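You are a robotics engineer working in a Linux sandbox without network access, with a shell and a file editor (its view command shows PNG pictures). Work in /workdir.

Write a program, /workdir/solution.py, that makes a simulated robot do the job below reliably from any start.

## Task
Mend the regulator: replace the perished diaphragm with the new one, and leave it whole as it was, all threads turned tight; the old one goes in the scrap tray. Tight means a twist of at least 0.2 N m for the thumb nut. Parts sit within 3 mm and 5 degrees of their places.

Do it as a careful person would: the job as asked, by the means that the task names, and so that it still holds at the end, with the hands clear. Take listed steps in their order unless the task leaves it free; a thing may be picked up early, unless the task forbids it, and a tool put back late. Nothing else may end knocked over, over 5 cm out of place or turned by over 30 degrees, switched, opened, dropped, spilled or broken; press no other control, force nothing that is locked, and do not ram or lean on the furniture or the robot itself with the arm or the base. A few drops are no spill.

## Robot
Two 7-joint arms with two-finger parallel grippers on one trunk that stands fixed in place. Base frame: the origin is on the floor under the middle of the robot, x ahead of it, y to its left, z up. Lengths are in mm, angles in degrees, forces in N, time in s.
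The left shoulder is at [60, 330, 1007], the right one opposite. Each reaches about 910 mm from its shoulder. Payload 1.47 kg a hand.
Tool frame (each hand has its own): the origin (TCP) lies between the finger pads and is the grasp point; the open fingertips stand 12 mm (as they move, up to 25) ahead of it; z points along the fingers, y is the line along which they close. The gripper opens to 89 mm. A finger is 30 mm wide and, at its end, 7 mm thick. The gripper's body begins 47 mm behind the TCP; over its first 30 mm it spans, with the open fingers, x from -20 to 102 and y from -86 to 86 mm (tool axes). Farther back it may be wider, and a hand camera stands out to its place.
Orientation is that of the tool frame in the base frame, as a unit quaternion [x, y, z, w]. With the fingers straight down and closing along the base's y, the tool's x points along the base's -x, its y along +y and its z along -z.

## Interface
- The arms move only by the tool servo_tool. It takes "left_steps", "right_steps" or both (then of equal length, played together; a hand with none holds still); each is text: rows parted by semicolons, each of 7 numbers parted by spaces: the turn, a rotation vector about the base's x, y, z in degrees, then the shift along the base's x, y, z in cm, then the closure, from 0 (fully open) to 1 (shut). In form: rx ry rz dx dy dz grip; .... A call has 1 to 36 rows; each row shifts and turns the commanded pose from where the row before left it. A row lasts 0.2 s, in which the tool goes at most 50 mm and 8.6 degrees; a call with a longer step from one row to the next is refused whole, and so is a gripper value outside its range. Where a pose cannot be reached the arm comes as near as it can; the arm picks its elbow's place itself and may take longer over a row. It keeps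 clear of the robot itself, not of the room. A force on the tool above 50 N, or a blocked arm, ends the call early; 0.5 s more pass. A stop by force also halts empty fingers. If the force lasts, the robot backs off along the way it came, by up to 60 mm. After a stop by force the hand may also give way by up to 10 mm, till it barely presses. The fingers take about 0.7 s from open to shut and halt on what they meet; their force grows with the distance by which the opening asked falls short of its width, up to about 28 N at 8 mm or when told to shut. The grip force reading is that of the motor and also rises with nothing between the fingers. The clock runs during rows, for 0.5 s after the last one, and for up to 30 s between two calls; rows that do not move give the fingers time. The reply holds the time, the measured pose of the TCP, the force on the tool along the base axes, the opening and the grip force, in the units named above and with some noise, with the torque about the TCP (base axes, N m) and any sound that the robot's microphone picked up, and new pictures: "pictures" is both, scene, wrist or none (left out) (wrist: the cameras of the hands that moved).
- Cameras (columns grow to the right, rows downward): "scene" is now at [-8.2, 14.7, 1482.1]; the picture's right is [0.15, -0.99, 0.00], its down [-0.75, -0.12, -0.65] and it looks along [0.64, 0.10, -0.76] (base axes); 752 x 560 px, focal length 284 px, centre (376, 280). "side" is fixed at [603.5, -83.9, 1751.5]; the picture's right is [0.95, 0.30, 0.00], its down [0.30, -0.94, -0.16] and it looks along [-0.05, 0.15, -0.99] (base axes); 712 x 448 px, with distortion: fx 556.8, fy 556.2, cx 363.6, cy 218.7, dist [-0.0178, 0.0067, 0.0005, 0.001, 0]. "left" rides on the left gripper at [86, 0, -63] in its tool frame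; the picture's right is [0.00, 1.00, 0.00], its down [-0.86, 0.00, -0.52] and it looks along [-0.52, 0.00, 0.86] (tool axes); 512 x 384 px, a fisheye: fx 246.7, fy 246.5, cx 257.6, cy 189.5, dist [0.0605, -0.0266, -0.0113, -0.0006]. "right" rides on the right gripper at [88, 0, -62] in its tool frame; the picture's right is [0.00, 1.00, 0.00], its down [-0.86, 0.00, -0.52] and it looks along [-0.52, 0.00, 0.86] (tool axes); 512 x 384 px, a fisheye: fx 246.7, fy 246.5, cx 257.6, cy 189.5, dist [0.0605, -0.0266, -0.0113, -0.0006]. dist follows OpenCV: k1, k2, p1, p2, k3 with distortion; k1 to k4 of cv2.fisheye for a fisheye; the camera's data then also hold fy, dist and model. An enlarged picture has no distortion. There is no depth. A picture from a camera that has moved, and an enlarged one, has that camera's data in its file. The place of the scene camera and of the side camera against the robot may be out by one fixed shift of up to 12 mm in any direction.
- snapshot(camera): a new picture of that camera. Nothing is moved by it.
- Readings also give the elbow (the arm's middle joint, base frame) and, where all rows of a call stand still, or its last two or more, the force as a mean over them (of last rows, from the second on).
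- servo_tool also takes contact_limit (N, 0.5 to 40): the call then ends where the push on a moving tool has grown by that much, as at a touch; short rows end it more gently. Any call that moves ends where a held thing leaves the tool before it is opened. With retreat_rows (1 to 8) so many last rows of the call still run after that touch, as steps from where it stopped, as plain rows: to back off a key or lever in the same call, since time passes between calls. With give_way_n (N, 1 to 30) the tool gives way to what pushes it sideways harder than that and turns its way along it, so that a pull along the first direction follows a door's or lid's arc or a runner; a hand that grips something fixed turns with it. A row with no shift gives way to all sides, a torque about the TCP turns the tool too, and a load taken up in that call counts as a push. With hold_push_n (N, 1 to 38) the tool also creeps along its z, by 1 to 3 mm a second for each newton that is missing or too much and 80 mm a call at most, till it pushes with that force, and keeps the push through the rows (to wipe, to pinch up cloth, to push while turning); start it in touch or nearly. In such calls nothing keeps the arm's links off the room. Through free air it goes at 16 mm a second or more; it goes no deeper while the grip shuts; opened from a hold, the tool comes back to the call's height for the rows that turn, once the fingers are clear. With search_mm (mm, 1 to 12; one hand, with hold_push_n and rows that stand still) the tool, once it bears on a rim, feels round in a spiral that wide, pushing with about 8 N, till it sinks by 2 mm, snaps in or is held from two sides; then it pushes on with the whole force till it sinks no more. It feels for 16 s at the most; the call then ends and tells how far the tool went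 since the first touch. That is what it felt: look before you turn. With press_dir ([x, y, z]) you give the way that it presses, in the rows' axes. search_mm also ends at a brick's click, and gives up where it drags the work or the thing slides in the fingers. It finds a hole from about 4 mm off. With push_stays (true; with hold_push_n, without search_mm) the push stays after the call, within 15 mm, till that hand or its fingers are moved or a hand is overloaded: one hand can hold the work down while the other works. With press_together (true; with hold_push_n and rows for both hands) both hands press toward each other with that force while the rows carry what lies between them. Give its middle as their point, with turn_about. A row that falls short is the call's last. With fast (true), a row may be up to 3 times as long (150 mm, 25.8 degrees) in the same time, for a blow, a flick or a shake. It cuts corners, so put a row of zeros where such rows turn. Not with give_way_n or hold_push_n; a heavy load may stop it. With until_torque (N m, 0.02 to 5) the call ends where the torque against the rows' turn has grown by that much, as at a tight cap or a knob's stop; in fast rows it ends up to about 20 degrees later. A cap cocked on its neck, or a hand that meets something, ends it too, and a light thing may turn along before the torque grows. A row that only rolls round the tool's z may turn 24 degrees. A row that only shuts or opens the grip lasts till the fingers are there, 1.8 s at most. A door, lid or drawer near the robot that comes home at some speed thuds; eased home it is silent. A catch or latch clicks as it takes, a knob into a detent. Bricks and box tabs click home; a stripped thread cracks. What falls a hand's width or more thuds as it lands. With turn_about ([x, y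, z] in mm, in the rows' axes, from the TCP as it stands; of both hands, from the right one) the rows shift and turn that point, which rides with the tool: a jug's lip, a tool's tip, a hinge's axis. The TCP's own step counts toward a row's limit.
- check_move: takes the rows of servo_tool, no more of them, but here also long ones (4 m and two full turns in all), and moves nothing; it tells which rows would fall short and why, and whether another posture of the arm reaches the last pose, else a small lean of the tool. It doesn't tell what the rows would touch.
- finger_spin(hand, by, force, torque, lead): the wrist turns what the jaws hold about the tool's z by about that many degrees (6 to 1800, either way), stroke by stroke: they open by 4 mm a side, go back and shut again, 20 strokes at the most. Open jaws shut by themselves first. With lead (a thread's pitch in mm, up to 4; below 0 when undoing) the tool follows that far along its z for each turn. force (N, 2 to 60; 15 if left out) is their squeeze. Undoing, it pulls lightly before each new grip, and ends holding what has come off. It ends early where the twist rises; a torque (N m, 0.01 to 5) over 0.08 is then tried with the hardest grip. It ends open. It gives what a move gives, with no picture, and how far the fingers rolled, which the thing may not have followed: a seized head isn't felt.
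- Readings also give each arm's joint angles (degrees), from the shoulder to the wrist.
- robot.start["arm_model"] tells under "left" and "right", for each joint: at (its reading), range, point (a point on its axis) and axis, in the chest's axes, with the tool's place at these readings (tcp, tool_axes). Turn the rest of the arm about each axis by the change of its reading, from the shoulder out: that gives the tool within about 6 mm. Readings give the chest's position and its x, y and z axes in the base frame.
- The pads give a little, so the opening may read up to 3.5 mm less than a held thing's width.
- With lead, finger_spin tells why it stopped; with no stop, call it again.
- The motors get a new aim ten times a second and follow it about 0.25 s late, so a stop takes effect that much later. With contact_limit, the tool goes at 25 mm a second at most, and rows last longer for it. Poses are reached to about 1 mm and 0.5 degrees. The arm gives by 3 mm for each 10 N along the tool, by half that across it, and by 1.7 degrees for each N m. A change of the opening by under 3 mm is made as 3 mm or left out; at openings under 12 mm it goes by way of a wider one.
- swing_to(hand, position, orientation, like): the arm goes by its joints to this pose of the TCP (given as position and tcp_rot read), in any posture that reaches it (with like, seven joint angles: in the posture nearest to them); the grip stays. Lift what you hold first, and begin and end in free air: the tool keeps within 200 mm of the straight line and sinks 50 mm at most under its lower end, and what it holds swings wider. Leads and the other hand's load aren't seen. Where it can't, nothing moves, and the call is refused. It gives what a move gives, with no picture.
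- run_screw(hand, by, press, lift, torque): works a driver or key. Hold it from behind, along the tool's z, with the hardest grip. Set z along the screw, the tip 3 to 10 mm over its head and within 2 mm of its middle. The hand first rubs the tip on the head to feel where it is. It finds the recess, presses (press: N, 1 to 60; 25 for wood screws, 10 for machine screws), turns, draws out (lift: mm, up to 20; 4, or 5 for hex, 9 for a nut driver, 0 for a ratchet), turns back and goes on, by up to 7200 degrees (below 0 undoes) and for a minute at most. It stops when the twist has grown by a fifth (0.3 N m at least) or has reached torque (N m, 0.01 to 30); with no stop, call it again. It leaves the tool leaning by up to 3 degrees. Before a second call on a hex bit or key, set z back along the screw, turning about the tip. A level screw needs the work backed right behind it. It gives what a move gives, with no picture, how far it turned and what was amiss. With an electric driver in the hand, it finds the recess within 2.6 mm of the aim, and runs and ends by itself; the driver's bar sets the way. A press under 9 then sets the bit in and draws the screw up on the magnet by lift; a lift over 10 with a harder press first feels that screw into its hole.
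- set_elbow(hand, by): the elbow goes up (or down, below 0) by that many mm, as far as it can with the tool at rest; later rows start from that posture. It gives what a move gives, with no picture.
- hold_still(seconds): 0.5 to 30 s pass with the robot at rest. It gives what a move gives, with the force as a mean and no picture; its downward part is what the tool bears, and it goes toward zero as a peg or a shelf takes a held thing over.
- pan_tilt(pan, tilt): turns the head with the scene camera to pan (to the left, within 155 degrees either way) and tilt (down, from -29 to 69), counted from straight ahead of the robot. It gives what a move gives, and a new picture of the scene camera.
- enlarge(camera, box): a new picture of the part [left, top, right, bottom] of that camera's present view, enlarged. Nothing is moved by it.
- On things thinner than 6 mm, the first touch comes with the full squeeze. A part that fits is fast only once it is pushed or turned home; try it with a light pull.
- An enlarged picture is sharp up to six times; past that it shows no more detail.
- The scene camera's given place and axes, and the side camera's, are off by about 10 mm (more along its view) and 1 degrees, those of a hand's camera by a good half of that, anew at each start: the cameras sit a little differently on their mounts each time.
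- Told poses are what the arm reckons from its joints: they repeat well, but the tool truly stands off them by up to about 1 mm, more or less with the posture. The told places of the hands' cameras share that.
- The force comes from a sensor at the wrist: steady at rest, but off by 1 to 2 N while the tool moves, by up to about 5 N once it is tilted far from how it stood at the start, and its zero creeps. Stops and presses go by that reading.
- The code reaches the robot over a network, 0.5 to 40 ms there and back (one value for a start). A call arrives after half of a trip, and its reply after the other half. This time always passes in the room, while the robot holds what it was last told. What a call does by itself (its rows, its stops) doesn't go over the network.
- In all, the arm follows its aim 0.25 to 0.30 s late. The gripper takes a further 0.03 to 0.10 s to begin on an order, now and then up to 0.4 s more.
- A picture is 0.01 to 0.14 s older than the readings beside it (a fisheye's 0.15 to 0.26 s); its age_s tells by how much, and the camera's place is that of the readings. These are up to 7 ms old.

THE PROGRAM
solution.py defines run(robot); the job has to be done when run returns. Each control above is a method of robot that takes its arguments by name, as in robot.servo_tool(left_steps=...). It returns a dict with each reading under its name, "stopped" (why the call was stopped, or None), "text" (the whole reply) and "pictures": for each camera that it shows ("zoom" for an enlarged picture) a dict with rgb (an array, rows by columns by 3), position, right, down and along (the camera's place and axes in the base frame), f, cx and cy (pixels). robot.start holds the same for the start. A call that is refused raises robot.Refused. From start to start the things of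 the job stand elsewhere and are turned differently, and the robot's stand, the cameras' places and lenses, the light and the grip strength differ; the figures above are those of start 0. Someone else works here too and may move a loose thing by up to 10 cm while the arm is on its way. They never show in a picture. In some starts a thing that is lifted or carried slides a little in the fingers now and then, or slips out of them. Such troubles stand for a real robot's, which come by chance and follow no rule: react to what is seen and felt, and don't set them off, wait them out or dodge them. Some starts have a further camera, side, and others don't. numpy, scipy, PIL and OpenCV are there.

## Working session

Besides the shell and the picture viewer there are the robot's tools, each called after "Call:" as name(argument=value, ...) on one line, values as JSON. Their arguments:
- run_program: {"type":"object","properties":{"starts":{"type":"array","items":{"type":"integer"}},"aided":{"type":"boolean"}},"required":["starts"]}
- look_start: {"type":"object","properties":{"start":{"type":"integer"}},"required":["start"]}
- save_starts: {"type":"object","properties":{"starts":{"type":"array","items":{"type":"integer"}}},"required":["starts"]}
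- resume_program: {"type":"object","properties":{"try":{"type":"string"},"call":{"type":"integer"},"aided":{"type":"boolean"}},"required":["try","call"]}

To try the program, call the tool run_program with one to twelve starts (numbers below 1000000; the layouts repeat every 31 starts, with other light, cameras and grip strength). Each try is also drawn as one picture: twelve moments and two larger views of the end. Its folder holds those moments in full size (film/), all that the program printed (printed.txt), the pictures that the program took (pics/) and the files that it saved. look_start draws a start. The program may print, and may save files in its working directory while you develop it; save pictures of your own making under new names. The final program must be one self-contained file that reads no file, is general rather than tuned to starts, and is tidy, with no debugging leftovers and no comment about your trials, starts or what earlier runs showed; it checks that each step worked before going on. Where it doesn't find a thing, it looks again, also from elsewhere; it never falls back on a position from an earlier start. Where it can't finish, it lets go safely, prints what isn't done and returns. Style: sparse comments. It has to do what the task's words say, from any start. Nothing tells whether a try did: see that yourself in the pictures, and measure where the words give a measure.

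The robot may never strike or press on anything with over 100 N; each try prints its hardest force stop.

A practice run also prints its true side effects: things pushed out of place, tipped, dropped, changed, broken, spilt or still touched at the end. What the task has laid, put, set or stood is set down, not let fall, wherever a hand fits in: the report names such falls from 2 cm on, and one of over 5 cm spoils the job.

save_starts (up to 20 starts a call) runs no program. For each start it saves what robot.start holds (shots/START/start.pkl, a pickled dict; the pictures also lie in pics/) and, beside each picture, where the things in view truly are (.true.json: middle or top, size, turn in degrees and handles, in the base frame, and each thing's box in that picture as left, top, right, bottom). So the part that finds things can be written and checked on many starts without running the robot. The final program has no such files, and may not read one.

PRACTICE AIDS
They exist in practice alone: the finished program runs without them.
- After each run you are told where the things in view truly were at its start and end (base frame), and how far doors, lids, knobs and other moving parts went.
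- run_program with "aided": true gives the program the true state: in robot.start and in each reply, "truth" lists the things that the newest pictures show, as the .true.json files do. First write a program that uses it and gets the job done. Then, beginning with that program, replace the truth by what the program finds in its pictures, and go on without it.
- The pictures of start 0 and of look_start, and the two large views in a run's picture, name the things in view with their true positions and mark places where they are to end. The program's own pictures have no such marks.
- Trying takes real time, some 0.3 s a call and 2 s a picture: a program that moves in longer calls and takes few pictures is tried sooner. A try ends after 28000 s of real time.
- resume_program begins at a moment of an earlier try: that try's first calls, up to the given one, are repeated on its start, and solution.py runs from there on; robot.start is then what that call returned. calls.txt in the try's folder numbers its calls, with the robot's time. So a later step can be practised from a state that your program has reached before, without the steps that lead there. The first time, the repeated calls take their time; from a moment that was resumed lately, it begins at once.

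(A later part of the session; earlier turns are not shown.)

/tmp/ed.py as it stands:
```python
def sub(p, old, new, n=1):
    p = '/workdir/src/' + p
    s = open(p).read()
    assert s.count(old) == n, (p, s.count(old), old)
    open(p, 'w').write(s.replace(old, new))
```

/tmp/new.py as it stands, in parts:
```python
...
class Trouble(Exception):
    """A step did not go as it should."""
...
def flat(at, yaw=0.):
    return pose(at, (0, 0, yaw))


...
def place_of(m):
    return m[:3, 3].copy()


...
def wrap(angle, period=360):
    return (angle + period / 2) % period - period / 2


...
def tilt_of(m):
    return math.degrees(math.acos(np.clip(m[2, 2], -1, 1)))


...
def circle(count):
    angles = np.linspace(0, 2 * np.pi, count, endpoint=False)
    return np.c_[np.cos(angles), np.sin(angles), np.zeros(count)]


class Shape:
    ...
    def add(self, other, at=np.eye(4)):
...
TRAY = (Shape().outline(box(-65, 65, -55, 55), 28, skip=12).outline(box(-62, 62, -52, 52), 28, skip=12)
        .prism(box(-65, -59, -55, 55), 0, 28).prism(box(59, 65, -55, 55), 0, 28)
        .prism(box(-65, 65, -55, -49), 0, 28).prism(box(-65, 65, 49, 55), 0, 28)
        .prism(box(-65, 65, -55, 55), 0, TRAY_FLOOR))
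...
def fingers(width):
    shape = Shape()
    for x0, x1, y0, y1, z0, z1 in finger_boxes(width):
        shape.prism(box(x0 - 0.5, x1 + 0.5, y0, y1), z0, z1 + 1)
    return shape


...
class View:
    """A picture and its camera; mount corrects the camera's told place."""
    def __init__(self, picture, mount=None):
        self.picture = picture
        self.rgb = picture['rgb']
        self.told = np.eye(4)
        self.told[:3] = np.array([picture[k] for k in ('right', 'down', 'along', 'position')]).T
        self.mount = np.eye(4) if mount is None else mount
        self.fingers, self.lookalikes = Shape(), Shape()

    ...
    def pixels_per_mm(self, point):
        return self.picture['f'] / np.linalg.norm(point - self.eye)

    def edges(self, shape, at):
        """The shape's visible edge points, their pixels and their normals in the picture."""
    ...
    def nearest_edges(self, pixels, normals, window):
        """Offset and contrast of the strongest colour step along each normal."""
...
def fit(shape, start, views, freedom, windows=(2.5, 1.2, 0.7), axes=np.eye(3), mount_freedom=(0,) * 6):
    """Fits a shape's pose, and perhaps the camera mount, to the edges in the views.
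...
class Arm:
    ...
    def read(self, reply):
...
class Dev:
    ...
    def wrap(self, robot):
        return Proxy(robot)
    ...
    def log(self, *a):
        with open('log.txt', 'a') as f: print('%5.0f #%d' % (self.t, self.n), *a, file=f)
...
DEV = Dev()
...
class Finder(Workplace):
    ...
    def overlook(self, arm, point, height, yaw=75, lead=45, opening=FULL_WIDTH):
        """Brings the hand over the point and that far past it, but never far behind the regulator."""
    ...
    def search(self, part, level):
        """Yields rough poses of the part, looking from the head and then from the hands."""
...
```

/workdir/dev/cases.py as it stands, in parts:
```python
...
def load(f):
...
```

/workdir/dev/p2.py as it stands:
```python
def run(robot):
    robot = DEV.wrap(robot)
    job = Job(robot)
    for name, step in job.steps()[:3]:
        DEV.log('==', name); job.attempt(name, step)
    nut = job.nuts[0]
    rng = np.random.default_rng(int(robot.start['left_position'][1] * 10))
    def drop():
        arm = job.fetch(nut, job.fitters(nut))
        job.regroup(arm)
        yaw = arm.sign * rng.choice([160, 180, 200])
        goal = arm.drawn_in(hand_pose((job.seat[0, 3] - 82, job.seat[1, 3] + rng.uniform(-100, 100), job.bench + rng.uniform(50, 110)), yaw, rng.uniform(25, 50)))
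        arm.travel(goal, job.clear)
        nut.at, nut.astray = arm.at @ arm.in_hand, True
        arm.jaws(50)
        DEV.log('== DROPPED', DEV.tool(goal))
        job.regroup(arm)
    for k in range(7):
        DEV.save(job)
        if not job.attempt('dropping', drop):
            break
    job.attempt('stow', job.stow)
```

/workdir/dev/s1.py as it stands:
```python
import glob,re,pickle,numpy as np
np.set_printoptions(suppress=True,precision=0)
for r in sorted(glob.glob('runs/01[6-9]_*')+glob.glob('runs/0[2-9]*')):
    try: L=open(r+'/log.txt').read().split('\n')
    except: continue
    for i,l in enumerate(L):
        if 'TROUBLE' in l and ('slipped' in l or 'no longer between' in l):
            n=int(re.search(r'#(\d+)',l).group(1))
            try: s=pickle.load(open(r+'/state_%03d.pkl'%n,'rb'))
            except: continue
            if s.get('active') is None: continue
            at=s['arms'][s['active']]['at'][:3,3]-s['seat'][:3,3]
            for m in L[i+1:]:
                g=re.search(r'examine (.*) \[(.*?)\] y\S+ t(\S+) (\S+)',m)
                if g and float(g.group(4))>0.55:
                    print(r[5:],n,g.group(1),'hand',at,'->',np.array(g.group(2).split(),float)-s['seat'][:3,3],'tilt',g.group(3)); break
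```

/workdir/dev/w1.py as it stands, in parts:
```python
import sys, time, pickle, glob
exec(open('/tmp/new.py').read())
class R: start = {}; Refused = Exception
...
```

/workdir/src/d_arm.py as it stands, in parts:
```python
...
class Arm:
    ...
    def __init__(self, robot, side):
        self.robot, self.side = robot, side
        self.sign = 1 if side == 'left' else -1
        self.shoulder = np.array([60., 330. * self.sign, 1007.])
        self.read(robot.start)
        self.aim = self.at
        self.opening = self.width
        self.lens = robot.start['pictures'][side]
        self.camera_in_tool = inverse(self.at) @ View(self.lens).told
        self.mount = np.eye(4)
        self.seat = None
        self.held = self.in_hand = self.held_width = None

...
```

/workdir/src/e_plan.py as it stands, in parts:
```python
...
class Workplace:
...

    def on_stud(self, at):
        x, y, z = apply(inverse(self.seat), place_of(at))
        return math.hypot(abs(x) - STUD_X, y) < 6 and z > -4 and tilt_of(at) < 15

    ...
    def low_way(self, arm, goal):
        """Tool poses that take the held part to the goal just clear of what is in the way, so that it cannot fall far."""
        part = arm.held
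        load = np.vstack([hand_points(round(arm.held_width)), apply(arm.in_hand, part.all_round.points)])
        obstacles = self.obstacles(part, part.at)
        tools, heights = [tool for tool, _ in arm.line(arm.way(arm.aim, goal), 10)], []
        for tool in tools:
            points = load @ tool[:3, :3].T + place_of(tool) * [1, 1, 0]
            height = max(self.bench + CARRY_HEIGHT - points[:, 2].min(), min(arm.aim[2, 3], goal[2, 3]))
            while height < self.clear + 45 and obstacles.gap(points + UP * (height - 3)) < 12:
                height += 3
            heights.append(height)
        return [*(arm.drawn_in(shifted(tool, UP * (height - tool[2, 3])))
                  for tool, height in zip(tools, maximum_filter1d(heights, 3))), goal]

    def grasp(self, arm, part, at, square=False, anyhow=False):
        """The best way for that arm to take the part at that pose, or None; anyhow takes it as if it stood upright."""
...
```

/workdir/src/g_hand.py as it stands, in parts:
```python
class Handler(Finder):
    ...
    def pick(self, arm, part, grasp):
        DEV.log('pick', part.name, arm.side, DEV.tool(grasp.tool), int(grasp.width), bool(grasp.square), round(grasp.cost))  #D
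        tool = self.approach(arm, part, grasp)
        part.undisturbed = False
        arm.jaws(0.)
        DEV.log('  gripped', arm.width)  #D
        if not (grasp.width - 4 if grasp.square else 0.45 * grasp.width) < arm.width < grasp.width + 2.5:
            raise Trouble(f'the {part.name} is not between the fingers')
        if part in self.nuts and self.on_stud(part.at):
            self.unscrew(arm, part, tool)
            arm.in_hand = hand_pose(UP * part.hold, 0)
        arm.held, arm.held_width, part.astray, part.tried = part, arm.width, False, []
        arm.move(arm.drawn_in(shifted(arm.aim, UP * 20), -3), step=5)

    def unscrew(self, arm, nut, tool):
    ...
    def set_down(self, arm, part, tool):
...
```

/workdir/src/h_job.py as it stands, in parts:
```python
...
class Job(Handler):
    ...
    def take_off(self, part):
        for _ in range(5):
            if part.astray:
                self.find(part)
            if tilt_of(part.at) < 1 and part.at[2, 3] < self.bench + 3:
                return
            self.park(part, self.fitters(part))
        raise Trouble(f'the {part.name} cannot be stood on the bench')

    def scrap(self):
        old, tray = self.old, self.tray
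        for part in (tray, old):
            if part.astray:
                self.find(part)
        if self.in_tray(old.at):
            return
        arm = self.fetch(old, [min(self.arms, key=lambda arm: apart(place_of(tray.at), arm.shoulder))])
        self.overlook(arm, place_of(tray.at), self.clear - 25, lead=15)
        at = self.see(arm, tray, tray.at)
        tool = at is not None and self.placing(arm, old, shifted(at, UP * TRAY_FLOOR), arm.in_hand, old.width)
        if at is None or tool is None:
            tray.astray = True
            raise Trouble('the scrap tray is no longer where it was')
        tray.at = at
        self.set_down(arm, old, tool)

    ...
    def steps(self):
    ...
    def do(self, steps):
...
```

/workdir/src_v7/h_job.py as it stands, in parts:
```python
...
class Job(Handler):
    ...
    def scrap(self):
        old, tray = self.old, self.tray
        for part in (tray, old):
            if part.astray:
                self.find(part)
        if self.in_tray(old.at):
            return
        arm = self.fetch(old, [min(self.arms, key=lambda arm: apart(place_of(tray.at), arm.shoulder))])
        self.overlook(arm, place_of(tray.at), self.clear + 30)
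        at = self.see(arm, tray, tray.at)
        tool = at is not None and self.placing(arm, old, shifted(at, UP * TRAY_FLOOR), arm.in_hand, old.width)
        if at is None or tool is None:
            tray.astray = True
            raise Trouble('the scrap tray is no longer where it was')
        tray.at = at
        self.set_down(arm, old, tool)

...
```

```bash
cd /workdir; grep -h 'see scrap' runs/039_*/log.txt | cut -c1-150; echo; grep -h 'examine scrap' runs/039_*/log.txt | cut -c1-150; echo; grep -h 'reply:' runs/039_*/log.txt | grep -v 'force on the tool changed' | sed 's/^ *[0-9]* #[0-9]* *//' | cut -c1-110 | sed 's/[0-9.]\+/N/g' | sort | uniq -c | sort -rn | head -20; python3 dev/s1.py | grep ^039
```

```text
  434 #181   see scrap tray [655.6 149.8 739.1] y-0.1 t0.0 0.58 1.0 | err [ 0.6 -0.2 -0.9] true yaw -90.0 tilt 0
  546 #223   see scrap tray [655.2 247.4 737.9] y0.1 t0.0 0.65 1.0 | err [ 0.2 -2.6 -2.1] true yaw -90.0 tilt 0
  434 #179   see scrap tray [654.5 149.5 739.6] y-0.1 t0.0 0.69 1.0 | err [-0.5 -0.5 -0.4] true yaw -90.0 tilt 0
  457 #178   see scrap tray [655.5 297.1 738.8] y-0.2 t0.0 0.7 1.0 | err [ 0.5 -2.9 -1.2] true yaw -90.0 tilt 0
  493 #197   see scrap tray [655.7 251.3 738.9] y-0.3 t0.0 0.75 1.0 | err [ 0.7  1.3 -1.1] true yaw -90.0 tilt 0
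  415 #166   see scrap tray [654.8 202.6 739.1] y-0.9 t0.0 0.72 1.0 | err [-0.2  2.6 -0.9] true yaw -90.0 tilt 0
  427 #171   see scrap tray [656.5 251.8 738.2] y-0.4 t0.0 0.68 1.0 | err [ 1.5  1.8 -1.8] true yaw -90.0 tilt 0
  433 #173   see scrap tray [654.3 247.9 738.7] y0.0 t0.0 0.63 1.0 | err [-0.7 -2.1 -1.3] true yaw -90.0 tilt 0
  468 #194   see scrap tray [654.1 198.4 738.9] y-0.1 t0.0 0.63 1.0 | err [-0.9 -1.6 -1.1] true yaw -90.0 tilt 0
  453 #173   see scrap tray [656.  251.8 738.1] y-0.3 t0.0 0.72 1.0 | err [ 1.   1.8 -1.9] true yaw -90.0 tilt 0
  437 #173   see scrap tray [655.  298.5 738.4] y0.5 t0.0 0.74 1.0 | err [-0.  -1.5 -1.6] true yaw -90.0 tilt 0
  451 #181   see scrap tray [655.2 148.9 740.1] y-0.1 t0.0 0.66 1.0 | err [ 0.2 -1.1  0.1] true yaw -90.0 tilt 0

   86 #46   examine scrap tray [655.4 149.9 739. ] y0.0 t0.0 0.85 | err [ 0.4 -0.1 -1. ] true yaw -90.0 tilt 0
   87 #46   examine scrap tray [655.3 248.9 738.4] y0.1 t0.0 0.59 | err [ 0.3 -1.1 -1.6] true yaw -90.0 tilt 0
   84 #44   examine scrap tray [653.5 148.5 739.5] y-0.0 t0.0 0.65 | err [-1.5 -1.5 -0.5] true yaw -90.0 tilt 0
   89 #46   examine scrap tray [656.2 298.1 739.4] y-0.3 t0.0 0.78 | err [ 1.2 -1.9 -0.6] true yaw -90.0 tilt 0
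   90 #46   examine scrap tray [655.2 249.8 739.3] y-0.5 t0.0 0.69 | err [ 0.2 -0.2 -0.7] true yaw -90.0 tilt 0
   85 #46   examine scrap tray [653.7 201.4 740. ] y-0.9 t0.0 0.65 | err [-1.3  1.4 -0. ] true yaw -90.0 tilt 0
   86 #44   examine scrap tray [656.1 249.9 738.9] y-0.4 t0.0 0.68 | err [ 1.1 -0.1 -1.1] true yaw -90.0 tilt 0
   88 #46   examine scrap tray [653.5 248.8 738.9] y-0.2 t0.0 0.65 | err [-1.5 -1.2 -1.1] true yaw -90.0 tilt 0
   80 #44   examine scrap tray [654.9 199.4 739.9] y-0.1 t0.0 0.71 | err [-0.1 -0.6 -0.1] true yaw -90.0 tilt 0
   94 #46   examine scrap tray [655.2 250.3 738.3] y-0.4 t0.0 0.72 | err [ 0.2  0.3 -1.7] true yaw -90.0 tilt 0
   90 #46   examine scrap tray [655.4 300.1 739.5] y0.5 t0.0 0.79 | err [ 0.4  0.1 -0.5] true yaw -90.0 tilt 0
   91 #46   examine scrap tray [654.8 150.  740. ] y-0.1 t0.0 0.86 | err [-0.2  0.  -0. ] true yaw -90.0 tilt 0

     31 reply: stopped in row N (right hand): the torque grew by the amount asked; the commanded pose is now the measu
     20 reply: stopped in row N (right hand): the torque grew by the amount asked; the commanded pose is now the meas
     12 reply: stopped in row N (left hand): the torque grew by the amount asked; the commanded pose is now the measur
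      9 reply: stopped in row N (left hand): the torque grew by the amount asked; the commanded pose is now the measu
      2 reply: stopped in row N (right hand): the held thing left the tool; the commanded pose is now the measured one
      2 reply: stopped in row N (left hand): the held thing left the tool; the commanded pose is now the measured one
      1 reply: the right tool went since the first touch: [N, N, -N]
      1 reply: the right tool went since the first touch: [-N, -N, -N]
      1 reply: stopped in row N (right hand): the held thing left the tool; the commanded pose is now the measured on
039_start20 285 thumb nut hand [-90. -67. -12.] -> [-92. -69. -60.] tilt 1.0
039_start22 140 thumb nut hand [-105.  -25.    2.] -> [-77.   4. -45.] tilt 178.2
039_start34 97 thumb nut hand [-105.   45.  -12.] -> [-105.   45.  -60.] tilt 1.1
039_start35 96 thumb nut hand [-61.  45.  39.] -> [-106.   15.  -44.] tilt 178.4
039_start46 146 cover hand [ 0.  1. 56.] -> [ 1. -0. -0.] tilt 0.0
```

```bash
cd /workdir && for s in 22 34 35 39; do echo "=== $s"; n=$(grep -m1 TROUBLE runs/039_start$s/log.txt | sed 's/.*#\([0-9]*\).*/\1/'); W=170 dev/lg 039_start$s $((n-3)) $((n+45)); done
```

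```text
=== 22
  366 #138 free after 25 [655.2 -63.5 848.6] y-45.5 t0.3 w26.0 f[-0.1, 0.1, -0.6] tq[-0.01, -0.02, 0.01]
  372 #140     reply: stopped in row 16 (right hand): the held thing left the tool; the commanded pose is now the measured one
  372 #140 TROUBLE the thumb nut slipped out of the fingers
  386 #149   examine thumb nut [579.1 -16.3 754. ] y-180.0 t178.2 0.81 | err [ 1.2  0.5 -2. ] ty 6.0 tilt 180
  407 #155 pick thumb nut left [570.6 -14.2 769.2] y164 lean 50 roll -0 26 False 236
  413 #157   see thumb nut [578.5 -17.8 759.7] y89.4 t180.0 0.95 1.0 | err [ 0.5 -0.8  3.7] ty 6.0 tilt 180
  417 #160   gripped 26.0
  428 #164 set down thumb nut [ 540.7 -103.2  769.6] y75.0 t25.1 w26.0 f[0.6, -1.6, 1.0] tq[0.1, 0.04, 0.03] True 0.7
  441 #173   examine thumb nut [545.  -97.9 750.9] y80.4 t89.8 0.86 | err [ 0.2 -1.2 -1.1] ty -16.0 tilt 90
  459 #179 pick thumb nut right [550.8 -77.2 770.1] y-106 lean -30 roll 0 26 False 86
  464 #181   see thumb nut [546.2 -94.4 752.2] y74.5 t89.8 0.84 1.0 | err [1.3 2.3 0.2] ty -16.0 tilt 90
  468 #184   gripped 26.0
=== 34
  241 #94 free after 25 [655.3  73.5 849.7] y135.0 t0.3 w24.8 f[0.1, 0.0, -0.2] tq[-0.01, 0.0, 0.0]
  249 #97     reply: stopped in row 3 (left hand): the held thing left the tool; the commanded pose is now the measured one
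  249 #97 TROUBLE the thumb nut slipped out of the fingers
  263 #106   examine thumb nut [550.9  74.  739.3] y103.0 t1.1 0.91 | err [ 0.7 -1.  -0.7] ty -39.0 tilt 0
  263 #106 == taking off the second nut
  279 #112 pick thumb nut right [655.3 -14.9 835.4] y-90 lean -0 roll 0 26 True 0
  282 #114   see thumb nut [655.6 -14.4 807.2] y89.8 t0.0 0.99 1.0 | err [ 0.6 -0.4 -0.8] ty -90.0 tilt 0
  286 #117   in hand thumb nut [-0.11  0.25 27.87] tilt [-0.1  0.1] yaw -0.0 w38.5 0.99 [-0.2  0.1  0.2] | err [ 0.7 -0.5 -0.7] ty -90.0 tilt 0
  287 #118   gripped 24.8
=== 35
  236 #94 free after 25 [654.9  24.4 849.1] y134.8 t0.1 w24.8 f[-0.2, 0.2, -0.2] tq[-0.04, -0.05, -0.03]
  241 #96     reply: stopped in row 9 (left hand): the held thing left the tool; the commanded pose is now the measured one
  241 #96 TROUBLE the thumb nut slipped out of the fingers
  256 #105   examine thumb nut [549.5  -5.  755.1] y-128.7 t178.4 0.9 | err [ 0.7  0.1 -0.9] ty -123.0 tilt 180
  270 #107 pick thumb nut left [549.8   4.  770. ] y90 lean 50 roll -0 26 False 230
  274 #109   see thumb nut [550.2  -5.7 756.2] y90.1 t180.0 0.93 1.0 | err [ 1.2 -0.7  0.2] ty -123.0 tilt 180
  278 #112   gripped 24.8
  288 #116 set down thumb nut [544.9  43.  769.2] y74.9 t24.9 w24.8 f[0.0, 0.3, 0.6] tq[-0.04, 0.02, -0.01] True -0.5
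  301 #125   examine thumb nut [546.5  38.9 739.8] y-102.8 t0.9 0.94 | err [ 0.5  0.  -0.2] ty 126.0 tilt 0
  301 #125 == taking off the second nut
  318 #131 pick thumb nut right [655.9 -63.9 835.5] y-90 lean -0 roll 0 26 True 0
  322 #133   see thumb nut [655.8 -64.1 807.1] y90.1 t0.0 1.0 1.0 | err [ 0.8 -0.1 -0.9] ty -90.0 tilt 0
  325 #136   in hand thumb nut [-0.25  0.26 28.14] tilt [-0.1 -0.1] yaw 0.0 w38.4 0.97 [-0.6  0.   0.3] | err [ 0.8 -0.3 -0.7] ty -90.0 tilt 0
  326 #137   gripped 24.8
=== 39
  508 #213     reply: the right tool went since the first touch: [1.2, 2.0, -0.4]
  508 #214 searched {'search_mm': 3} cover [2.2 4.4 9.3] [657.4 -15.  843.6] y-91.6 t1.7 w34.3 f[0.4, 0.4, 0.9] tq[-0.02, 0.03, -0.04]
  510 #216   in hand cover [-3.47 -0.69 34.09] tilt [-0.2  0.1] yaw 5.2 w34.3 0.4 [-2.9 -0.7 -1.1] | err [-0.9 -0.8 -0.2] ty -84.0 tilt 9
  510 #216 TROUBLE the cover has shifted between the fingers
  532 #224 set down cover [ 590.4 -279.4  774.4] y-90.8 t0.3 w33.9 f[0.1, -0.1, 0.6] tq[0.03, 0.04, 0.01] True -0.2
  534 #227   see cover [ 590.  -281.5  739.2] y97.5 t0.0 0.89 1.0 | err [-1.   0.5 -0.8] ty -81.0 tilt 0
  534 #227 pick cover right [ 590.  -281.6  774.5] y-82 lean -0 roll 0 34 True 0
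  538 #230   see cover [ 590.2 -281.7  739.1] y97.5 t0.0 0.92 1.0 | err [-0.8  0.3 -0.9] ty -81.0 tilt 0
  543 #233   gripped 34.3
  553 #236   in hand cover [-0.25 -0.74 35.35] tilt [0.2 0.1] yaw -0.1 w34.3 0.86 [-0.7 -1.1  0.4] | err [-0.3  0.6 -0.9] ty -90.0 tilt 0
  562 #242 lower cover [-0.1  0.1 -0.6] [655.1 -19.6 833.9] y-90.8 t0.2 w34.3 f[0.7, -0.2, 0.8] tq[0.05, 0.13, 0.0]
  565 #245   see cover [655.  -19.6 798.8] y89.1 t0.0 0.79 1.0 | err [ 0.   0.4 -1.2] ty -90.0 tilt 0
  565 #245 == fitting the first nut
  565 #245 pick thumb nut left [552.  24. 767.] y104 lean -0 roll 0 26 True 1
  575 #251   see thumb nut [551.9  24.6 738.6] y88.9 t0.0 1.0 1.0 | err [ 1.9  0.6 -1.4] ty -39.0 tilt 0
  580 #254   gripped 24.6
  586 #257   in hand thumb nut [ 0.   -1.18 27.29] tilt [-0.2  0. ] yaw 0.0 w24.6 1.0 [-0.1 -1.3 -0.5] | err [ 1.5  0.2 -0.9] ty -55.0 tilt 1
  590 #260 lower thumb nut [-0.5 -0.1  6.5] [655.1  24.1 840.7] y88.9 t0.1 w24.6 f[0.2, 0.3, 0.4] tq[0.01, 0.13, 0.01]
```

```bash
cd /workdir && grep -h 'see scrap' runs/03[26]_*/log.txt runs/026_*/log.txt | cut -c1-150; ls runs/039_start20/pics | head -60 | tr '\n' ' '; cat dev/cases.py; cat dev/o13.py | head -40
```

```text
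  451 #189   see scrap tray [655.5 250.3 738.9] y-0.7 t0.0 0.8 1.0 | err [ 0.5  0.3 -1.1] true yaw -90.0 tilt 0
  460 #199   see scrap tray [655.6 149.1 739.6] y-0.3 t0.0 0.8 1.0 | err [ 0.6 -0.9 -0.4] true yaw -90.0 tilt 0
  409 #173   see scrap tray [656.  249.8 739.6] y-0.6 t0.0 0.74 1.0 | err [ 1.  -0.2 -0.4] true yaw -90.0 tilt 0
  426 #182   see scrap tray [655.  198.8 740.1] y-0.1 t0.0 0.81 1.0 | err [-0.  -1.2  0.1] true yaw -90.0 tilt 0
  413 #174   see scrap tray [655.6 248.9 738.8] y-0.5 t0.0 0.78 1.0 | err [ 0.6 -1.1 -1.2] true yaw -90.0 tilt 0
  404 #174   see scrap tray [656.  249.8 739.5] y-0.2 t0.0 0.79 1.0 | err [ 1.  -0.2 -0.5] true yaw -90.0 tilt 0
  425 #182   see scrap tray [655.1 149.7 739.4] y-0.2 t0.0 0.74 1.0 | err [ 0.1 -0.3 -0.6] true yaw -90.0 tilt 0
  408 #174   see scrap tray [655.  249.9 739.2] y0.7 t0.0 0.73 1.0 | err [-0.  -0.1 -0.8] true yaw -90.0 tilt 0
  407 #174   see scrap tray [654.1 250.6 738.9] y-0.3 t0.0 0.78 1.0 | err [-0.9  0.6 -1.1] true yaw -90.0 tilt 0
  416 #174   see scrap tray [653.9 250.2 739.5] y0.0 t0.0 0.74 1.0 | err [-1.1  0.2 -0.5] true yaw -90.0 tilt 0
  413 #174   see scrap tray [654.5 299.9 739. ] y0.3 t0.0 0.78 1.0 | err [-0.5 -0.1 -1. ] true yaw -90.0 tilt 0
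  400 #169   see scrap tray [655.2 201.  740.1] y1.4 t0.0 0.78 1.0 | err [0.2 1.  0.1] true yaw -90.0 tilt 0
  405 #174   see scrap tray [655.2 249.7 739.3] y0.1 t0.0 0.76 1.0 | err [ 0.2 -0.3 -0.7] true yaw -90.0 tilt 0
  400 #171   see scrap tray [654.6 200.5 739.4] y-0.1 t0.0 0.85 1.0 | err [-0.4  0.5 -0.6] true yaw -90.0 tilt 0
  415 #174   see scrap tray [654.9 250.  739.4] y0.4 t0.0 0.81 1.0 | err [-0.1  0.  -0.6] true yaw -90.0 tilt 0
  408 #170   see scrap tray [705.3 349.6 738.9] y-0.1 t0.0 0.83 1.0 | err [ 0.3 -0.4 -1.1] true yaw -90.0 tilt 0
  459 #199   see scrap tray [654.2 150.3 740.2] y-0.0 t0.0 0.74 1.0 | err [-0.8  0.3  0.2] true yaw -90.0 tilt 0
  423 #178   see scrap tray [653.9 300.7 738.9] y0.3 t0.0 0.79 1.0 | err [-1.1  0.7 -1.1] true yaw -90.0 tilt 0
  423 #178   see scrap tray [654.5 249.4 739.4] y0.5 t0.0 0.79 1.0 | err [-0.5 -0.6 -0.6] true yaw -90.0 tilt 0
  423 #182   see scrap tray [654.3 199.2 739.8] y-0.4 t0.0 0.75 1.0 | err [-0.7 -0.8 -0.2] true yaw -90.0 tilt 0
  403 #168   see scrap tray [655.3 300.9 740.3] y-0.9 t0.0 0.77 1.0 | err [0.3 0.9 0.3] true yaw -90.0 tilt 0
  413 #171   see scrap tray [655.  299.2 739.3] y-0.7 t0.0 0.73 1.0 | err [-0.  -0.8 -0.7] true yaw -90.0 tilt 0
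  418 #176   see scrap tray [656.1 250.2 738.9] y0.1 t0.0 0.77 1.0 | err [ 1.1  0.2 -1.1] true yaw -90.0 tilt 0
  413 #172   see scrap tray [654.3 250.6 738.9] y-0.7 t0.0 0.78 1.0 | err [-0.7  0.6 -1.1] true yaw -90.0 tilt 0
  439 #188   see scrap tray [654.  249.7 738.7] y-0.2 t0.0 0.81 1.0 | err [-1.  -0.3 -1.3] true yaw -90.0 tilt 0
  420 #180   see scrap tray [654.8 199.9 738.9] y0.6 t0.0 0.83 1.0 | err [-0.2 -0.1 -1.1] true yaw -90.0 tilt 0
  408 #172   see scrap tray [655.7 249.8 739.5] y-0.3 t0.0 0.81 1.0 | err [ 0.7 -0.2 -0.5] true yaw -90.0 tilt 0
  455 #199   see scrap tray [654.  200.5 739.7] y-0.4 t0.0 0.72 1.0 | err [-1.   0.5 -0.3] true yaw -90.0 tilt 0
  392 #167   see scrap tray [705.5 350.3 739.4] y-0.8 t0.0 0.8 1.0 | err [ 0.5  0.3 -0.6] true yaw -90.0 tilt 0
  484 #210   see scrap tray [655.9 149.5 739.6] y0.1 t0.0 0.81 1.0 | err [ 0.9 -0.5 -0.4] true yaw -90.0 tilt 0
  413 #172   see scrap tray [654.9 299.6 739.2] y-0.5 t0.0 0.81 1.0 | err [-0.1 -0.4 -0.8] true yaw -90.0 tilt 0
000_left.json 000_left.png 000_right.json 000_right.png 000_scene.json 000_scene.png 000_side.json 000_side.png 006_scene.json 006_scene.png 007_zoom.json 007_zoom.png 010_zoom.json 010_zoom.png 013_zoom.json 013_zoom.png 015_zoom.json 015_zoom.png 018_zoom.json 018_zoom.png 020_zoom.json 020_zoom.png 032_zoom.json 032_zoom.png 035_zoom.json 035_zoom.png 037_zoom.json 037_zoom.png 040_zoom.json 040_zoom.png 042_zoom.json 042_zoom.png 048_scene.json 048_scene.png 049_zoom.json 049_zoom.png 053_left.json 053_left.png 055_zoom.json 055_zoom.png 058_zoom.json 058_zoom.png 063_scene.json 063_scene.png 064_zoom.json 064_zoom.png 068_zoom.json 068_zoom.png 070_zoom.json 070_zoom.png 073_right.json 073_right.png 075_zoom.json 075_zoom.png 079_zoom.json 079_zoom.png 123_zoom.json 123_zoom.png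 126_right.json 126_right.png import glob, pickle, sys, os
import numpy as np, cv2
G={'__name__':'sol'}
exec(open('/workdir/solution.py').read(), G); globals().update(G)
DEV.log=lambda *a: None
def load(f):
    c=pickle.load(open(f,'rb'))
    job=Finder.__new__(Finder); Workplace.__init__(job)
    job.seat=c['seat']
    for p,(at,astray) in zip(job.things,c['things']): p.at,p.astray=at,astray
    part=job.things[c['part']]
    views=[]
    for meta,pic in c['views']:
        v=View({**pic,'rgb':cv2.imdecode(pic['rgb'],1)},meta['mount']); v.fingers.add(fingers(meta['width']),meta['tool'])
        v.meta=meta; views.append(v); [v.lookalikes.add(o.shape,o.at) for o in job.others(part) if o.shape is part.shape]
    key={'old diaphragm':'perished'}.get(part.name,part.name.split()[0])
    ts=[]
    for v in views:
        t=v.meta['truth']; t=t['things'] if isinstance(t,dict) else t
        ts+=[x for x in t if key in x['name'] and 'centre' in x]
    return job,part,c['rough'],views,ts
def nearest(ts,p):
    return min(ts,key=lambda t:np.linalg.norm(np.array(t['centre'])-p)) if ts else None
if __name__=='sol':
  pass
import sys; sys.argv=['x']
exec(open('/workdir/dev/o11.py').read())
ims=[]
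tray=lambda a,b,z,t,z0,i: Shape().outline(box(-a,a,-b,b),z,skip=12).outline(box(t-a,a-t,t-b,b-t),z,skip=12)
cs=[(W('014_start0','175','left',11),flat((655,250,740))),(W('014_start6','191','left',11),flat((655,300,740))),(W('014_start0','182','left',24),flat((655,250,740))),(W('014_start6','198','left',24),flat((655,300,740))),(W('014_start6','096','left',60),flat((655,300,740)))]
dims(tray,[65,55,28,3,0,0],cs,(3,3,0,0,0,1),3,[.1,.1,.1,.1,0,0],ims)
mont(ims,cols=3,size=640)
```

```bash
cd /workdir && cat > dev/w2.py <<'EOF'
import sys, json, re, pickle, glob
exec(open('/tmp/new.py').read())
ims = []
for r in sys.argv[1:]:
    l = [l for l in open(f'runs/{r}/log.txt') if 'see scrap' in l][0]
    n = int(re.search(r'#(\d+)', l).group(1)); p = np.array(re.search(r'tray \[(.*?)\]', l).group(1).split(), float)
    meta = pickle.load(open(f'runs/{r}/pics.pkl', 'rb'))[n]
    for j in glob.glob(f'runs/{r}/pics/*zoom.json'):
        d = json.load(open(j))
        if np.allclose(d['position'], meta['key'][0], atol=0.06) and abs(d['f'] - meta['key'][1]) < 0.06:
            d['rgb'] = cv2.imread(j[:-4] + 'png')[..., ::-1].copy(); break
    v = View(d, meta['mount']); v.fingers.add(fingers(meta['width']), meta['tool'])
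    at, s = fit(TRAY, flat(p), [v], (4, 4, 2, 0, 0, 3))
    pts, px, nn = v.edges(TRAY, at); off, st = v.nearest_edges(px, nn, max(0.7 * v.pixels_per_mm(p), 2))
    im = d['rgb'][..., ::-1].copy()
    for q, o, c in zip(px, off, st):
        cv2.circle(im, tuple(int(x) for x in q), 2, (0, 255, 0) if abs(o) / v.pixels_per_mm(p) < 0.5 and c > 1.2 else (0, 0, 255), -1)
    print(r, s, im.shape); ims.append(cv2.resize(im, (560, 560)))
cv2.imwrite('v.png', np.hstack(ims))
EOF
python3 dev/w2.py 039_start20 039_start43 036_start100
```

```text
039_start20 0.574468085106383 (512, 512, 3)
039_start43 0.6567164179104478 (512, 512, 3)
036_start100 0.717741935483871 (512, 512, 3)
```

View /workdir/v.png

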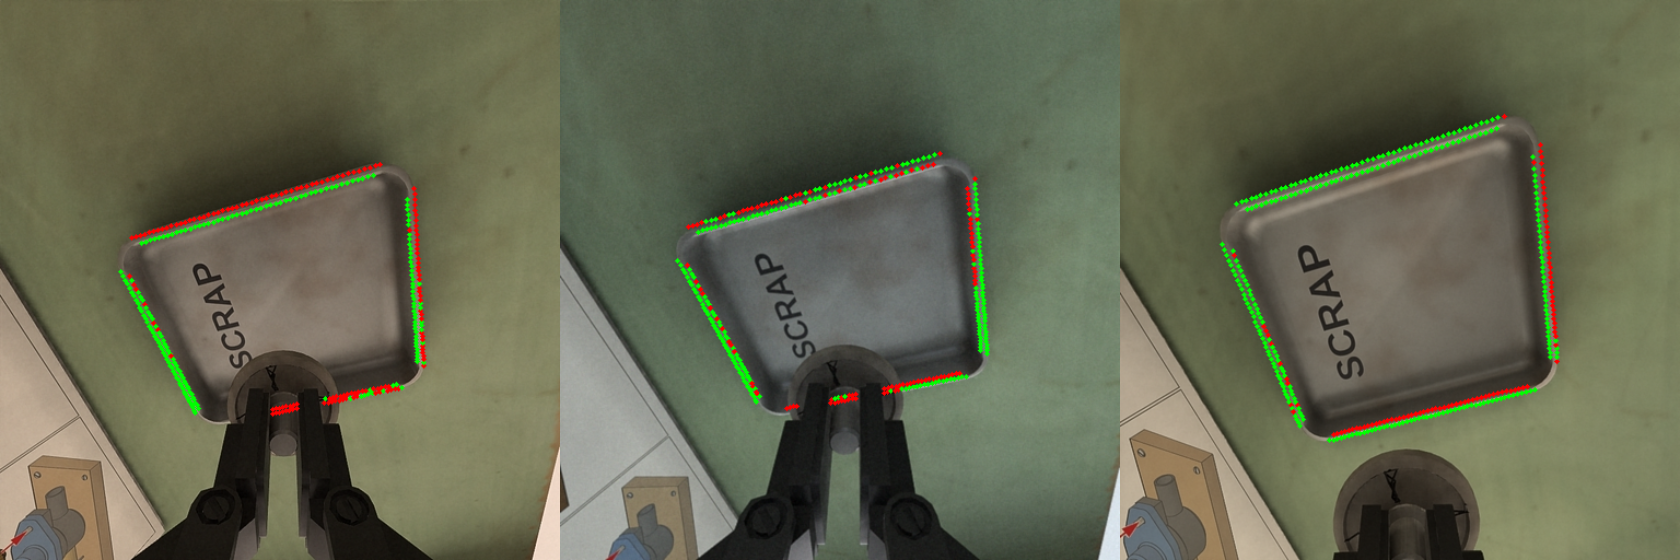

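```bash
cd /workdir && cat > /tmp/e3.py <<'EOF'
exec(open('/tmp/ed.py').read())
sub('h_job.py', '''self.overlook(arm, place_of(tray.at), self.clear - 25, lead=15)''', '''self.overlook(arm, place_of(tray.at), self.clear + 30)''')
EOF
python3 /tmp/e3.py; sed -i 's/arm.travel(goal, job.clear)/arm.travel(goal, job.clear, None)/' dev/p2.py; cat dev/p3.py; ./build.sh dev dev/p2.py
```

```text
def run(robot):
    robot = DEV.wrap(robot)
    job = Job(robot)
    rng = np.random.default_rng(int(robot.start['left_position'][1] * 10))
    state = {'rows': None}
    real = Arm.follow
    def follow(self, steps, **options):
        if self.held and state['rows'] is not None and not options and self.held is state['part']:
            if state['rows'] < len(steps):
                k = state['rows']; state['rows'] = None
                real(self, steps[:k] + [(g, self.held_width + 25) for g, _ in steps[k:k + 3]])
                part, self.held = self.held, None
                part.at, part.astray = self.at @ self.in_hand, True
                DEV.log('== DROPPED', part.name, DEV.show(part.at))
                raise Trouble('let go on purpose')
            state['rows'] -= len(steps)
        return real(self, steps, **options)
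    Arm.follow = follow
    steps = job.steps()
    def do(index, part=None, most=20):
        name, step = steps[index]
        state.update(part=part, rows=int(rng.integers(1, most)) if part else None)
        DEV.log('==', name); DEV.save(job)
        ok = job.attempt(name, step)
        if not ok: print('FAILED', name)
        return ok
    plan = [(0,), (1,), (2,), (3,)] + [(4, job.cover), (7, job.cover, 24)] * 2 + [(4, job.cover), (5, job.old, 26), (6, job.new, 24), (7, job.cover, 24)]
    for p in plan:
        if not do(*p): break
    job.attempt('stow', job.stow)
    DEV.end()
1614 solution.py
```

Call:
run_program(starts=[3,5,9,63,1,68], aided=true)

```text
start 3: the program ran to its end; ended at 913 s after 404 calls; force stops 0; side effects: none; picture: runs/040_start3/film.png
truly, at the start (base frame, mm): new diaphragm middle [626.0, -127.0, 751.0], turned 99.0 degrees; regulator cover middle [655.0, 30.0, 814.0], turned -90.0 degrees; thumb nut middle [655.0, 74.0, 816.0], turned -90.0 degrees; thumb nut middle [655.0, -14.0, 816.0], turned -90.0 degrees; scrap top [655.0, 300.0, 744.0], turned -90.0 degrees
truly, at the end (base frame, mm): new diaphragm middle [626.0, -127.0, 751.0], turned 99.0 degrees; regulator cover middle [655.0, 30.0, 814.0], turned -90.0 degrees; thumb nut middle [589.0, 46.0, 748.0], turned 58.0 degrees; thumb nut middle [655.0, -14.0, 816.0], turned -90.0 degrees; scrap top [655.0, 300.0, 744.0], turned -90.0 degrees
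NOTE t=258 heard: thud | stopped in row 12 (left hand): the held thing left the tool; the commanded pose is now
While dropping: the thumb nut slipped out of the fingers.

start 5: the program ran to its end; ended at 1429 s after 658 calls; force stops 0; side effects: wr nut0 on the floor; picture: runs/040_start5/film.png
truly, at the start (base frame, mm): new diaphragm middle [593.0, -282.0, 751.0], turned -88.0 degrees; regulator cover middle [655.0, -70.0, 814.0], turned -90.0 degrees; thumb nut middle [655.0, -26.0, 816.0], turned -90.0 degrees; thumb nut middle [655.0, -114.0, 816.0], turned -90.0 degrees; scrap top [655.0, 200.0, 744.0], turned -90.0 degrees; scrap tray middle [655.0, 200.0, 754.0], turned -90.0 degrees
truly, at the end (base frame, mm): new diaphragm middle [593.0, -282.0, 751.0], turned -88.0 degrees; regulator cover middle [655.0, -70.0, 814.0], turned -90.0 degrees; thumb nut middle [371.0, -218.0, 8.0], turned 132.0 degrees; thumb nut middle [655.0, -114.0, 816.0], turned -90.0 degrees; scrap top [655.0, 200.0, 744.0], turned -90.0 degrees
NOTE t=253 heard: thud | stopped in row 20 (right hand): the held thing left the tool; the commanded pose is no
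While dropping: the thumb nut slipped out of the fingers.
While dropping: the thumb nut slipped out of the fingers.
While dropping: the thumb nut slipped out of the fingers.
While dropping: the thumb nut was not found.
While dropping: the thumb nut was not found.
While dropping: the thumb nut was not found.
While dropping: the thumb nut was not found.
While dropping: the thumb nut was not found.
While dropping: the thumb nut was not found.
While dropping: the thumb nut was not found.
While dropping: the thumb nut was not found.

start 9: the program ran to its end; ended at 719 s after 327 calls; force stops 0; side effects: none; picture: runs/040_start9/film.png
truly, at the start (base frame, mm): new diaphragm middle [641.0, -302.0, 751.0], turned 60.0 degrees; regulator cover middle [655.0, -120.0, 814.0], turned -90.0 degrees; thumb nut middle [655.0, -76.0, 816.0], turned -90.0 degrees; thumb nut middle [655.0, -164.0, 816.0], turned -90.0 degrees; scrap top [655.0, 150.0, 744.0], turned -90.0 degrees
truly, at the end (base frame, mm): new diaphragm middle [641.0, -302.0, 751.0], turned 60.0 degrees; regulator cover middle [655.0, -120.0, 814.0], turned -90.0 degrees; thumb nut middle [584.0, -108.0, 750.0], turned -119.0 degrees; thumb nut middle [655.0, -164.0, 816.0], turned -90.0 degrees; scrap top [655.0, 150.0, 744.0], turned -90.0 degrees

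start 63: the program ran to its end; ended at 772 s after 362 calls; force stops 0; side effects: none; picture: runs/040_start63/film.png
truly, at the start (base frame, mm): new diaphragm middle [617.0, -86.0, 751.0], turned -117.0 degrees; regulator cover middle [705.0, 80.0, 814.0], turned -90.0 degrees; thumb nut middle [705.0, 124.0, 816.0], turned -90.0 degrees; thumb nut middle [705.0, 36.0, 816.0], turned -90.0 degrees; scrap top [705.0, 350.0, 744.0], turned -90.0 degrees; scrap tray middle [705.0, 350.0, 754.0], turned -90.0 degrees
truly, at the end (base frame, mm): new diaphragm middle [617.0, -86.0, 751.0], turned -117.0 degrees; regulator cover middle [705.0, 80.0, 814.0], turned -90.0 degrees; thumb nut middle [636.0, 82.0, 748.0], turned 58.0 degrees; thumb nut middle [705.0, 36.0, 816.0], turned -90.0 degrees; scrap top [705.0, 350.0, 744.0], turned -90.0 degrees
NOTE t=711 heard: thud

start 1: the program ran to its end; ended at 938 s after 431 calls; force stops 0; side effects: none; picture: runs/040_start1/film.png
truly, at the start (base frame, mm): new diaphragm middle [617.0, -86.0, 751.0], turned -117.0 degrees; regulator cover middle [705.0, 80.0, 814.0], turned -90.0 degrees; thumb nut middle [705.0, 124.0, 816.0], turned -90.0 degrees; thumb nut middle [705.0, 36.0, 816.0], turned -90.0 degrees; scrap top [705.0, 350.0, 744.0], turned -90.0 degrees; scrap tray middle [705.0, 350.0, 754.0], turned -90.0 degrees
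truly, at the end (base frame, mm): new diaphragm middle [617.0, -86.0, 751.0], turned -117.0 degrees; regulator cover middle [705.0, 80.0, 814.0], turned -90.0 degrees; thumb nut middle [622.0, 73.0, 752.0], turned 58.0 degrees; thumb nut middle [705.0, 36.0, 816.0], turned -90.0 degrees; scrap top [705.0, 350.0, 744.0], turned -90.0 degrees
While dropping: the thumb nut slipped out of the fingers.
While dropping: the thumb nut is no longer where it was.
While dropping: the thumb nut slipped out of the fingers.

start 68: the program ran to its end; ended at 1340 s after 597 calls; force stops 0; side effects: none; picture: runs/040_start68/film.png
truly, at the start (base frame, mm): new diaphragm middle [532.0, 21.0, 751.0], turned -68.0 degrees; regulator cover middle [655.0, 30.0, 814.0], turned -90.0 degrees; thumb nut middle [655.0, 74.0, 816.0], turned -90.0 degrees; thumb nut middle [655.0, -14.0, 816.0], turned -90.0 degrees; scrap top [655.0, 300.0, 744.0], turned -90.0 degrees; scrap tray middle [655.0, 300.0, 754.0], turned -90.0 degrees
truly, at the end (base frame, mm): new diaphragm middle [532.0, 21.0, 751.0], turned -68.0 degrees; regulator cover middle [655.0, 30.0, 814.0], turned -90.0 degrees; thumb nut middle [580.0, -31.0, 750.0], turned -51.0 degrees; thumb nut middle [655.0, -14.0, 816.0], turned -90.0 degrees; scrap top [655.0, 300.0, 744.0], turned -90.0 degrees
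NOTE t=353 heard: thud | stopped in row 9 (left hand): the held thing left the tool; the commanded pose is now 
While dropping: the thumb nut slipped out of the fingers.
While dropping: the thumb nut slipped out of the fingers.
While dropping: the thumb nut slipped out of the fingers.
While dropping: the thumb nut slipped out of the fingers.
While dropping: the thumb nut slipped out of the fingers.
While dropping: the thumb nut slipped out of the fingers.
```

```bash
cd /workdir && python3 dev/s1.py | grep ^040; n=$(grep -m1 'not found' runs/040_start5/log.txt | sed 's/.*#\([0-9]*\).*/\1/'); W=170 dev/lg 040_start5 $((n-130)) $((n+2))
```

```text
040_start1 149 thumb nut hand [-89. 109.   7.] -> [-154.  128.  -45.] tilt 178.9
040_start1 375 thumb nut hand [-92. -33.   4.] -> [-84. -32. -59.] tilt 1.3
040_start3 111 thumb nut hand [-80.  82. 118.] -> [-35. 200. -45.] tilt 178.6
040_start5 105 thumb nut hand [-82.  68.  48.] -> [-114.   48.  -48.] tilt 88.2
040_start5 143 thumb nut hand [-81.  55. 115.] -> [-109.   20.  -55.] tilt 48.0
040_start68 151 thumb nut hand [-76.  21. 120.] -> [-125.   38.  -45.] tilt 179.1
040_start68 229 thumb nut hand [-110. -102.    6.] -> [-117. -118.  -48.] tilt 89.8
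040_start68 302 thumb nut hand [-105.  -94.  130.] -> [ -97. -212.  -45.] tilt 178.1
040_start68 388 thumb nut hand [-73.  29. -12.] -> [-72.  32. -56.] tilt 42.6
040_start68 443 thumb nut hand [-94. 178. 131.] -> [-45. 159. -45.] tilt 178.2
040_start68 555 thumb nut hand [-109.   82.   84.] -> [-113.  125.  -45.] tilt 178.8
  708 #323 set down thumb nut [546.3 -75.8 772.8] y60.0 t20.1 w25.0 f[0.1, 1.7, 1.0] tq[-0.32, 0.01, -0.06] True 1.5
  724 #332   examine thumb nut [549.8 -68.8 741.8] y102.9 t0.5 0.89 | err [0.8 1.2 1.8] ty -9.0 tilt 0
  724 #332 pick thumb nut right [549.8 -68.9 768.6] y-134 lean -0 roll 0 26 True 2
  743 #338   see thumb nut [550.1 -69.3 741. ] y91.3 t0.0 0.86 1.0 | err [1.1 0.7 1. ] ty -9.0 tilt 0
  747 #341   gripped 26.1
  760 #346 == DROPPED [572.5 -61.6 815.2] y160 lean 37 roll 0
  775 #354   examine thumb nut [582.7 -58.5 745.3] y64.2 t44.4 0.89 | err [-0.3  1.1  1. ] ty -121.0 tilt 44
  790 #356 pick thumb nut right [582.8 -50.1 770.1] y-1 lean -0 roll 0 26 False 12
  793 #358   see thumb nut [582.3 -58.1 746. ] y89.5 t44.4 0.94 0.9 | err [-0.6  1.5  1.7] ty -121.0 tilt 44
  797 #361   gripped 16.0
  807 #365 set down thumb nut [ 549.4 -114.7  772.3] y-105.0 t0.1 w16.0 f[0.4, -0.1, 0.4] tq[0.02, 0.0, 0.0] True 2.2
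  821 #374   examine thumb nut [ 541.  -112.5  752.7] y-14.0 t88.8 0.85 | err [-0.3  0.6  0.9] ty 75.0 tilt 90
  834 #376 pick thumb nut right [ 558.2 -116.6  773.7] y-14 lean 19 roll 0 26 False 99
  837 #378   see thumb nut [ 541.5 -111.7  752. ] y-13.5 t88.8 0.84 1.0 | err [0.3 1.4 0.2] ty 75.0 tilt 90
  841 #381   gripped 26.1
  851 #385 set down thumb nut [544.9 -36.9 770.6] y-90.1 t35.0 w25.7 f[0.6, -0.3, 1.1] tq[0.08, 0.08, -0.06] True -0.4
  865 #394   examine thumb nut [545.  -43.8 745. ] y-57.9 t44.5 0.95 | err [-0.1  0.6  0.7] ty 68.0 tilt 44
  880 #396 pick thumb nut right [543.1 -55.1 776.6] y-70 lean 33 roll 10 26 False 53
  884 #398   see thumb nut [545.  -43.4 746.5] y-80.6 t44.5 0.98 1.0 | err [-0.1  1.   2.2] ty 68.0 tilt 44
  888 #401   gripped 25.0
  897 #405 set down thumb nut [545.1  30.7 770. ] y-89.9 t9.9 w25.0 f[0.4, -0.4, 0.6] tq[0.07, 0.02, 0.0] True -0.4
  912 #414   examine thumb nut [544.5  15.2 740.6] y-51.3 t1.5 0.84 | err [-0.5  0.4  0.6] ty 53.0 tilt 0
  912 #414 pick thumb nut right [544.6  15.5 768.6] y-89 lean -0 roll 0 26 True 0
  923 #416   see thumb nut [545.2  16.  740.7] y91.3 t0.0 0.99 1.0 | err [0.2 1.  0.7] ty 53.0 tilt 0
  927 #419   gripped 25.0
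  935 #423     reply: heard: thud | stopped in row 14 (right hand): the held thing left the tool; the commanded pose is now the measured one
  935 #423 TROUBLE the thumb nut slipped out of the fingers
  936 #424     reply: heard: thud
  958 #436   examine thumb nut [ 657.2 -114.4  823.3] y-0.3 t165.8 0.29 | err [ 2.1 -2.3 -0.5] ty -90.0 tilt 0
  994 #453 TROUBLE the thumb nut was not found
```

```bash
cd /workdir && grep -h 'reply:' runs/040_*/log.txt | sed 's/^ *[0-9]* #[0-9]* *//' | cut -c1-110 | sed 's/[0-9.]\+/N/g' | sort | uniq -c | sort -rn | head -20; grep -c 'pick' runs/040_*/log.txt; grep -c DROPPED runs/040_*/log.txt
```

```text
     36 reply: stopped in row N (left hand): the force on the tool changed by as much as was asked; the commanded pos
     27 reply: stopped in row N (right hand): the force on the tool changed by as much as was asked; the commanded po
      3 reply: stopped in row N (left hand): the held thing left the tool; the commanded pose is now the measured one
      3 reply: heard: thud | stopped in row N (right hand): the held thing left the tool; the commanded pose is now t
      3 reply: heard: thud | stopped in row N (left hand): the held thing left the tool; the commanded pose is now the
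      3 reply: heard: thud
      1 reply: stopped in row N (right hand): the held thing left the tool; the commanded pose is now the measured one
      1 reply: stopped in row N (right hand): the held thing left the tool; the commanded pose is now the measured on
      1 reply: stopped in row N (left hand): the force on the tool changed by as much as was asked; the commanded pose
      1 reply: heard: thud | stopped in row N (left hand): the held thing left the tool; the commanded pose is now th
runs/040_start1/log.txt:19
runs/040_start3/log.txt:17
runs/040_start5/log.txt:18
runs/040_start63/log.txt:15
runs/040_start68/log.txt:27
runs/040_start9/log.txt:14
runs/040_start1/log.txt:7
runs/040_start3/log.txt:7
runs/040_start5/log.txt:4
runs/040_start63/log.txt:7
runs/040_start68/log.txt:7
runs/040_start9/log.txt:7
```

```bash
cd /workdir && cat > /tmp/e4.py <<'EOF'
exec(open('/tmp/ed.py').read())
sub('d_arm.py', '''self.held = self.in_hand = self.held_width = None''', '''self.held = self.in_hand = self.held_width = self.way_back = None''')
sub('g_hand.py', '''        arm.held, arm.held_width, part.astray, part.tried = part, arm.width, False, []
''', '''        arm.held, arm.held_width, part.astray, part.tried = part, arm.width, False, []
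        arm.way_back = tool if grasp.square and self.stands_on_bench(part) else None
''')
sub('g_hand.py', '''        part = arm.held
        if not part and arm.aim''', '''        if arm.held and arm.way_back is not None:
            tool, arm.way_back = arm.way_back, None
            self.set_down(arm, arm.held, tool)
        part = arm.held
        if not part and arm.aim''')
sub('e_plan.py', '''    def on_stud(self, at):''', '''    def stands_on_bench(self, part):
        return tilt_of(part.at) < 1 and part.at[2, 3] < self.bench + 3

    def on_stud(self, at):''')
sub('h_job.py', '''            if tilt_of(part.at) < 1 and part.at[2, 3] < self.bench + 3:
''', '''            if self.stands_on_bench(part):
''')
EOF
python3 /tmp/e4.py; cat > dev/p5.py <<'EOF'
def run(robot):
    robot = DEV.wrap(robot)
    job = Job(robot)
    real, seen = Job.see_in_hand, set()
    def see(self, arm, part):
        at = real(self, arm, part)
        if arm.held and part not in seen:
            seen.add(part); raise Trouble('pretending that the %s has shifted' % part.name)
        return at
    Job.see_in_hand = see
    job.do(job.steps())
EOF
./build.sh dev dev/p5.py
```

```text
1610 solution.py
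```

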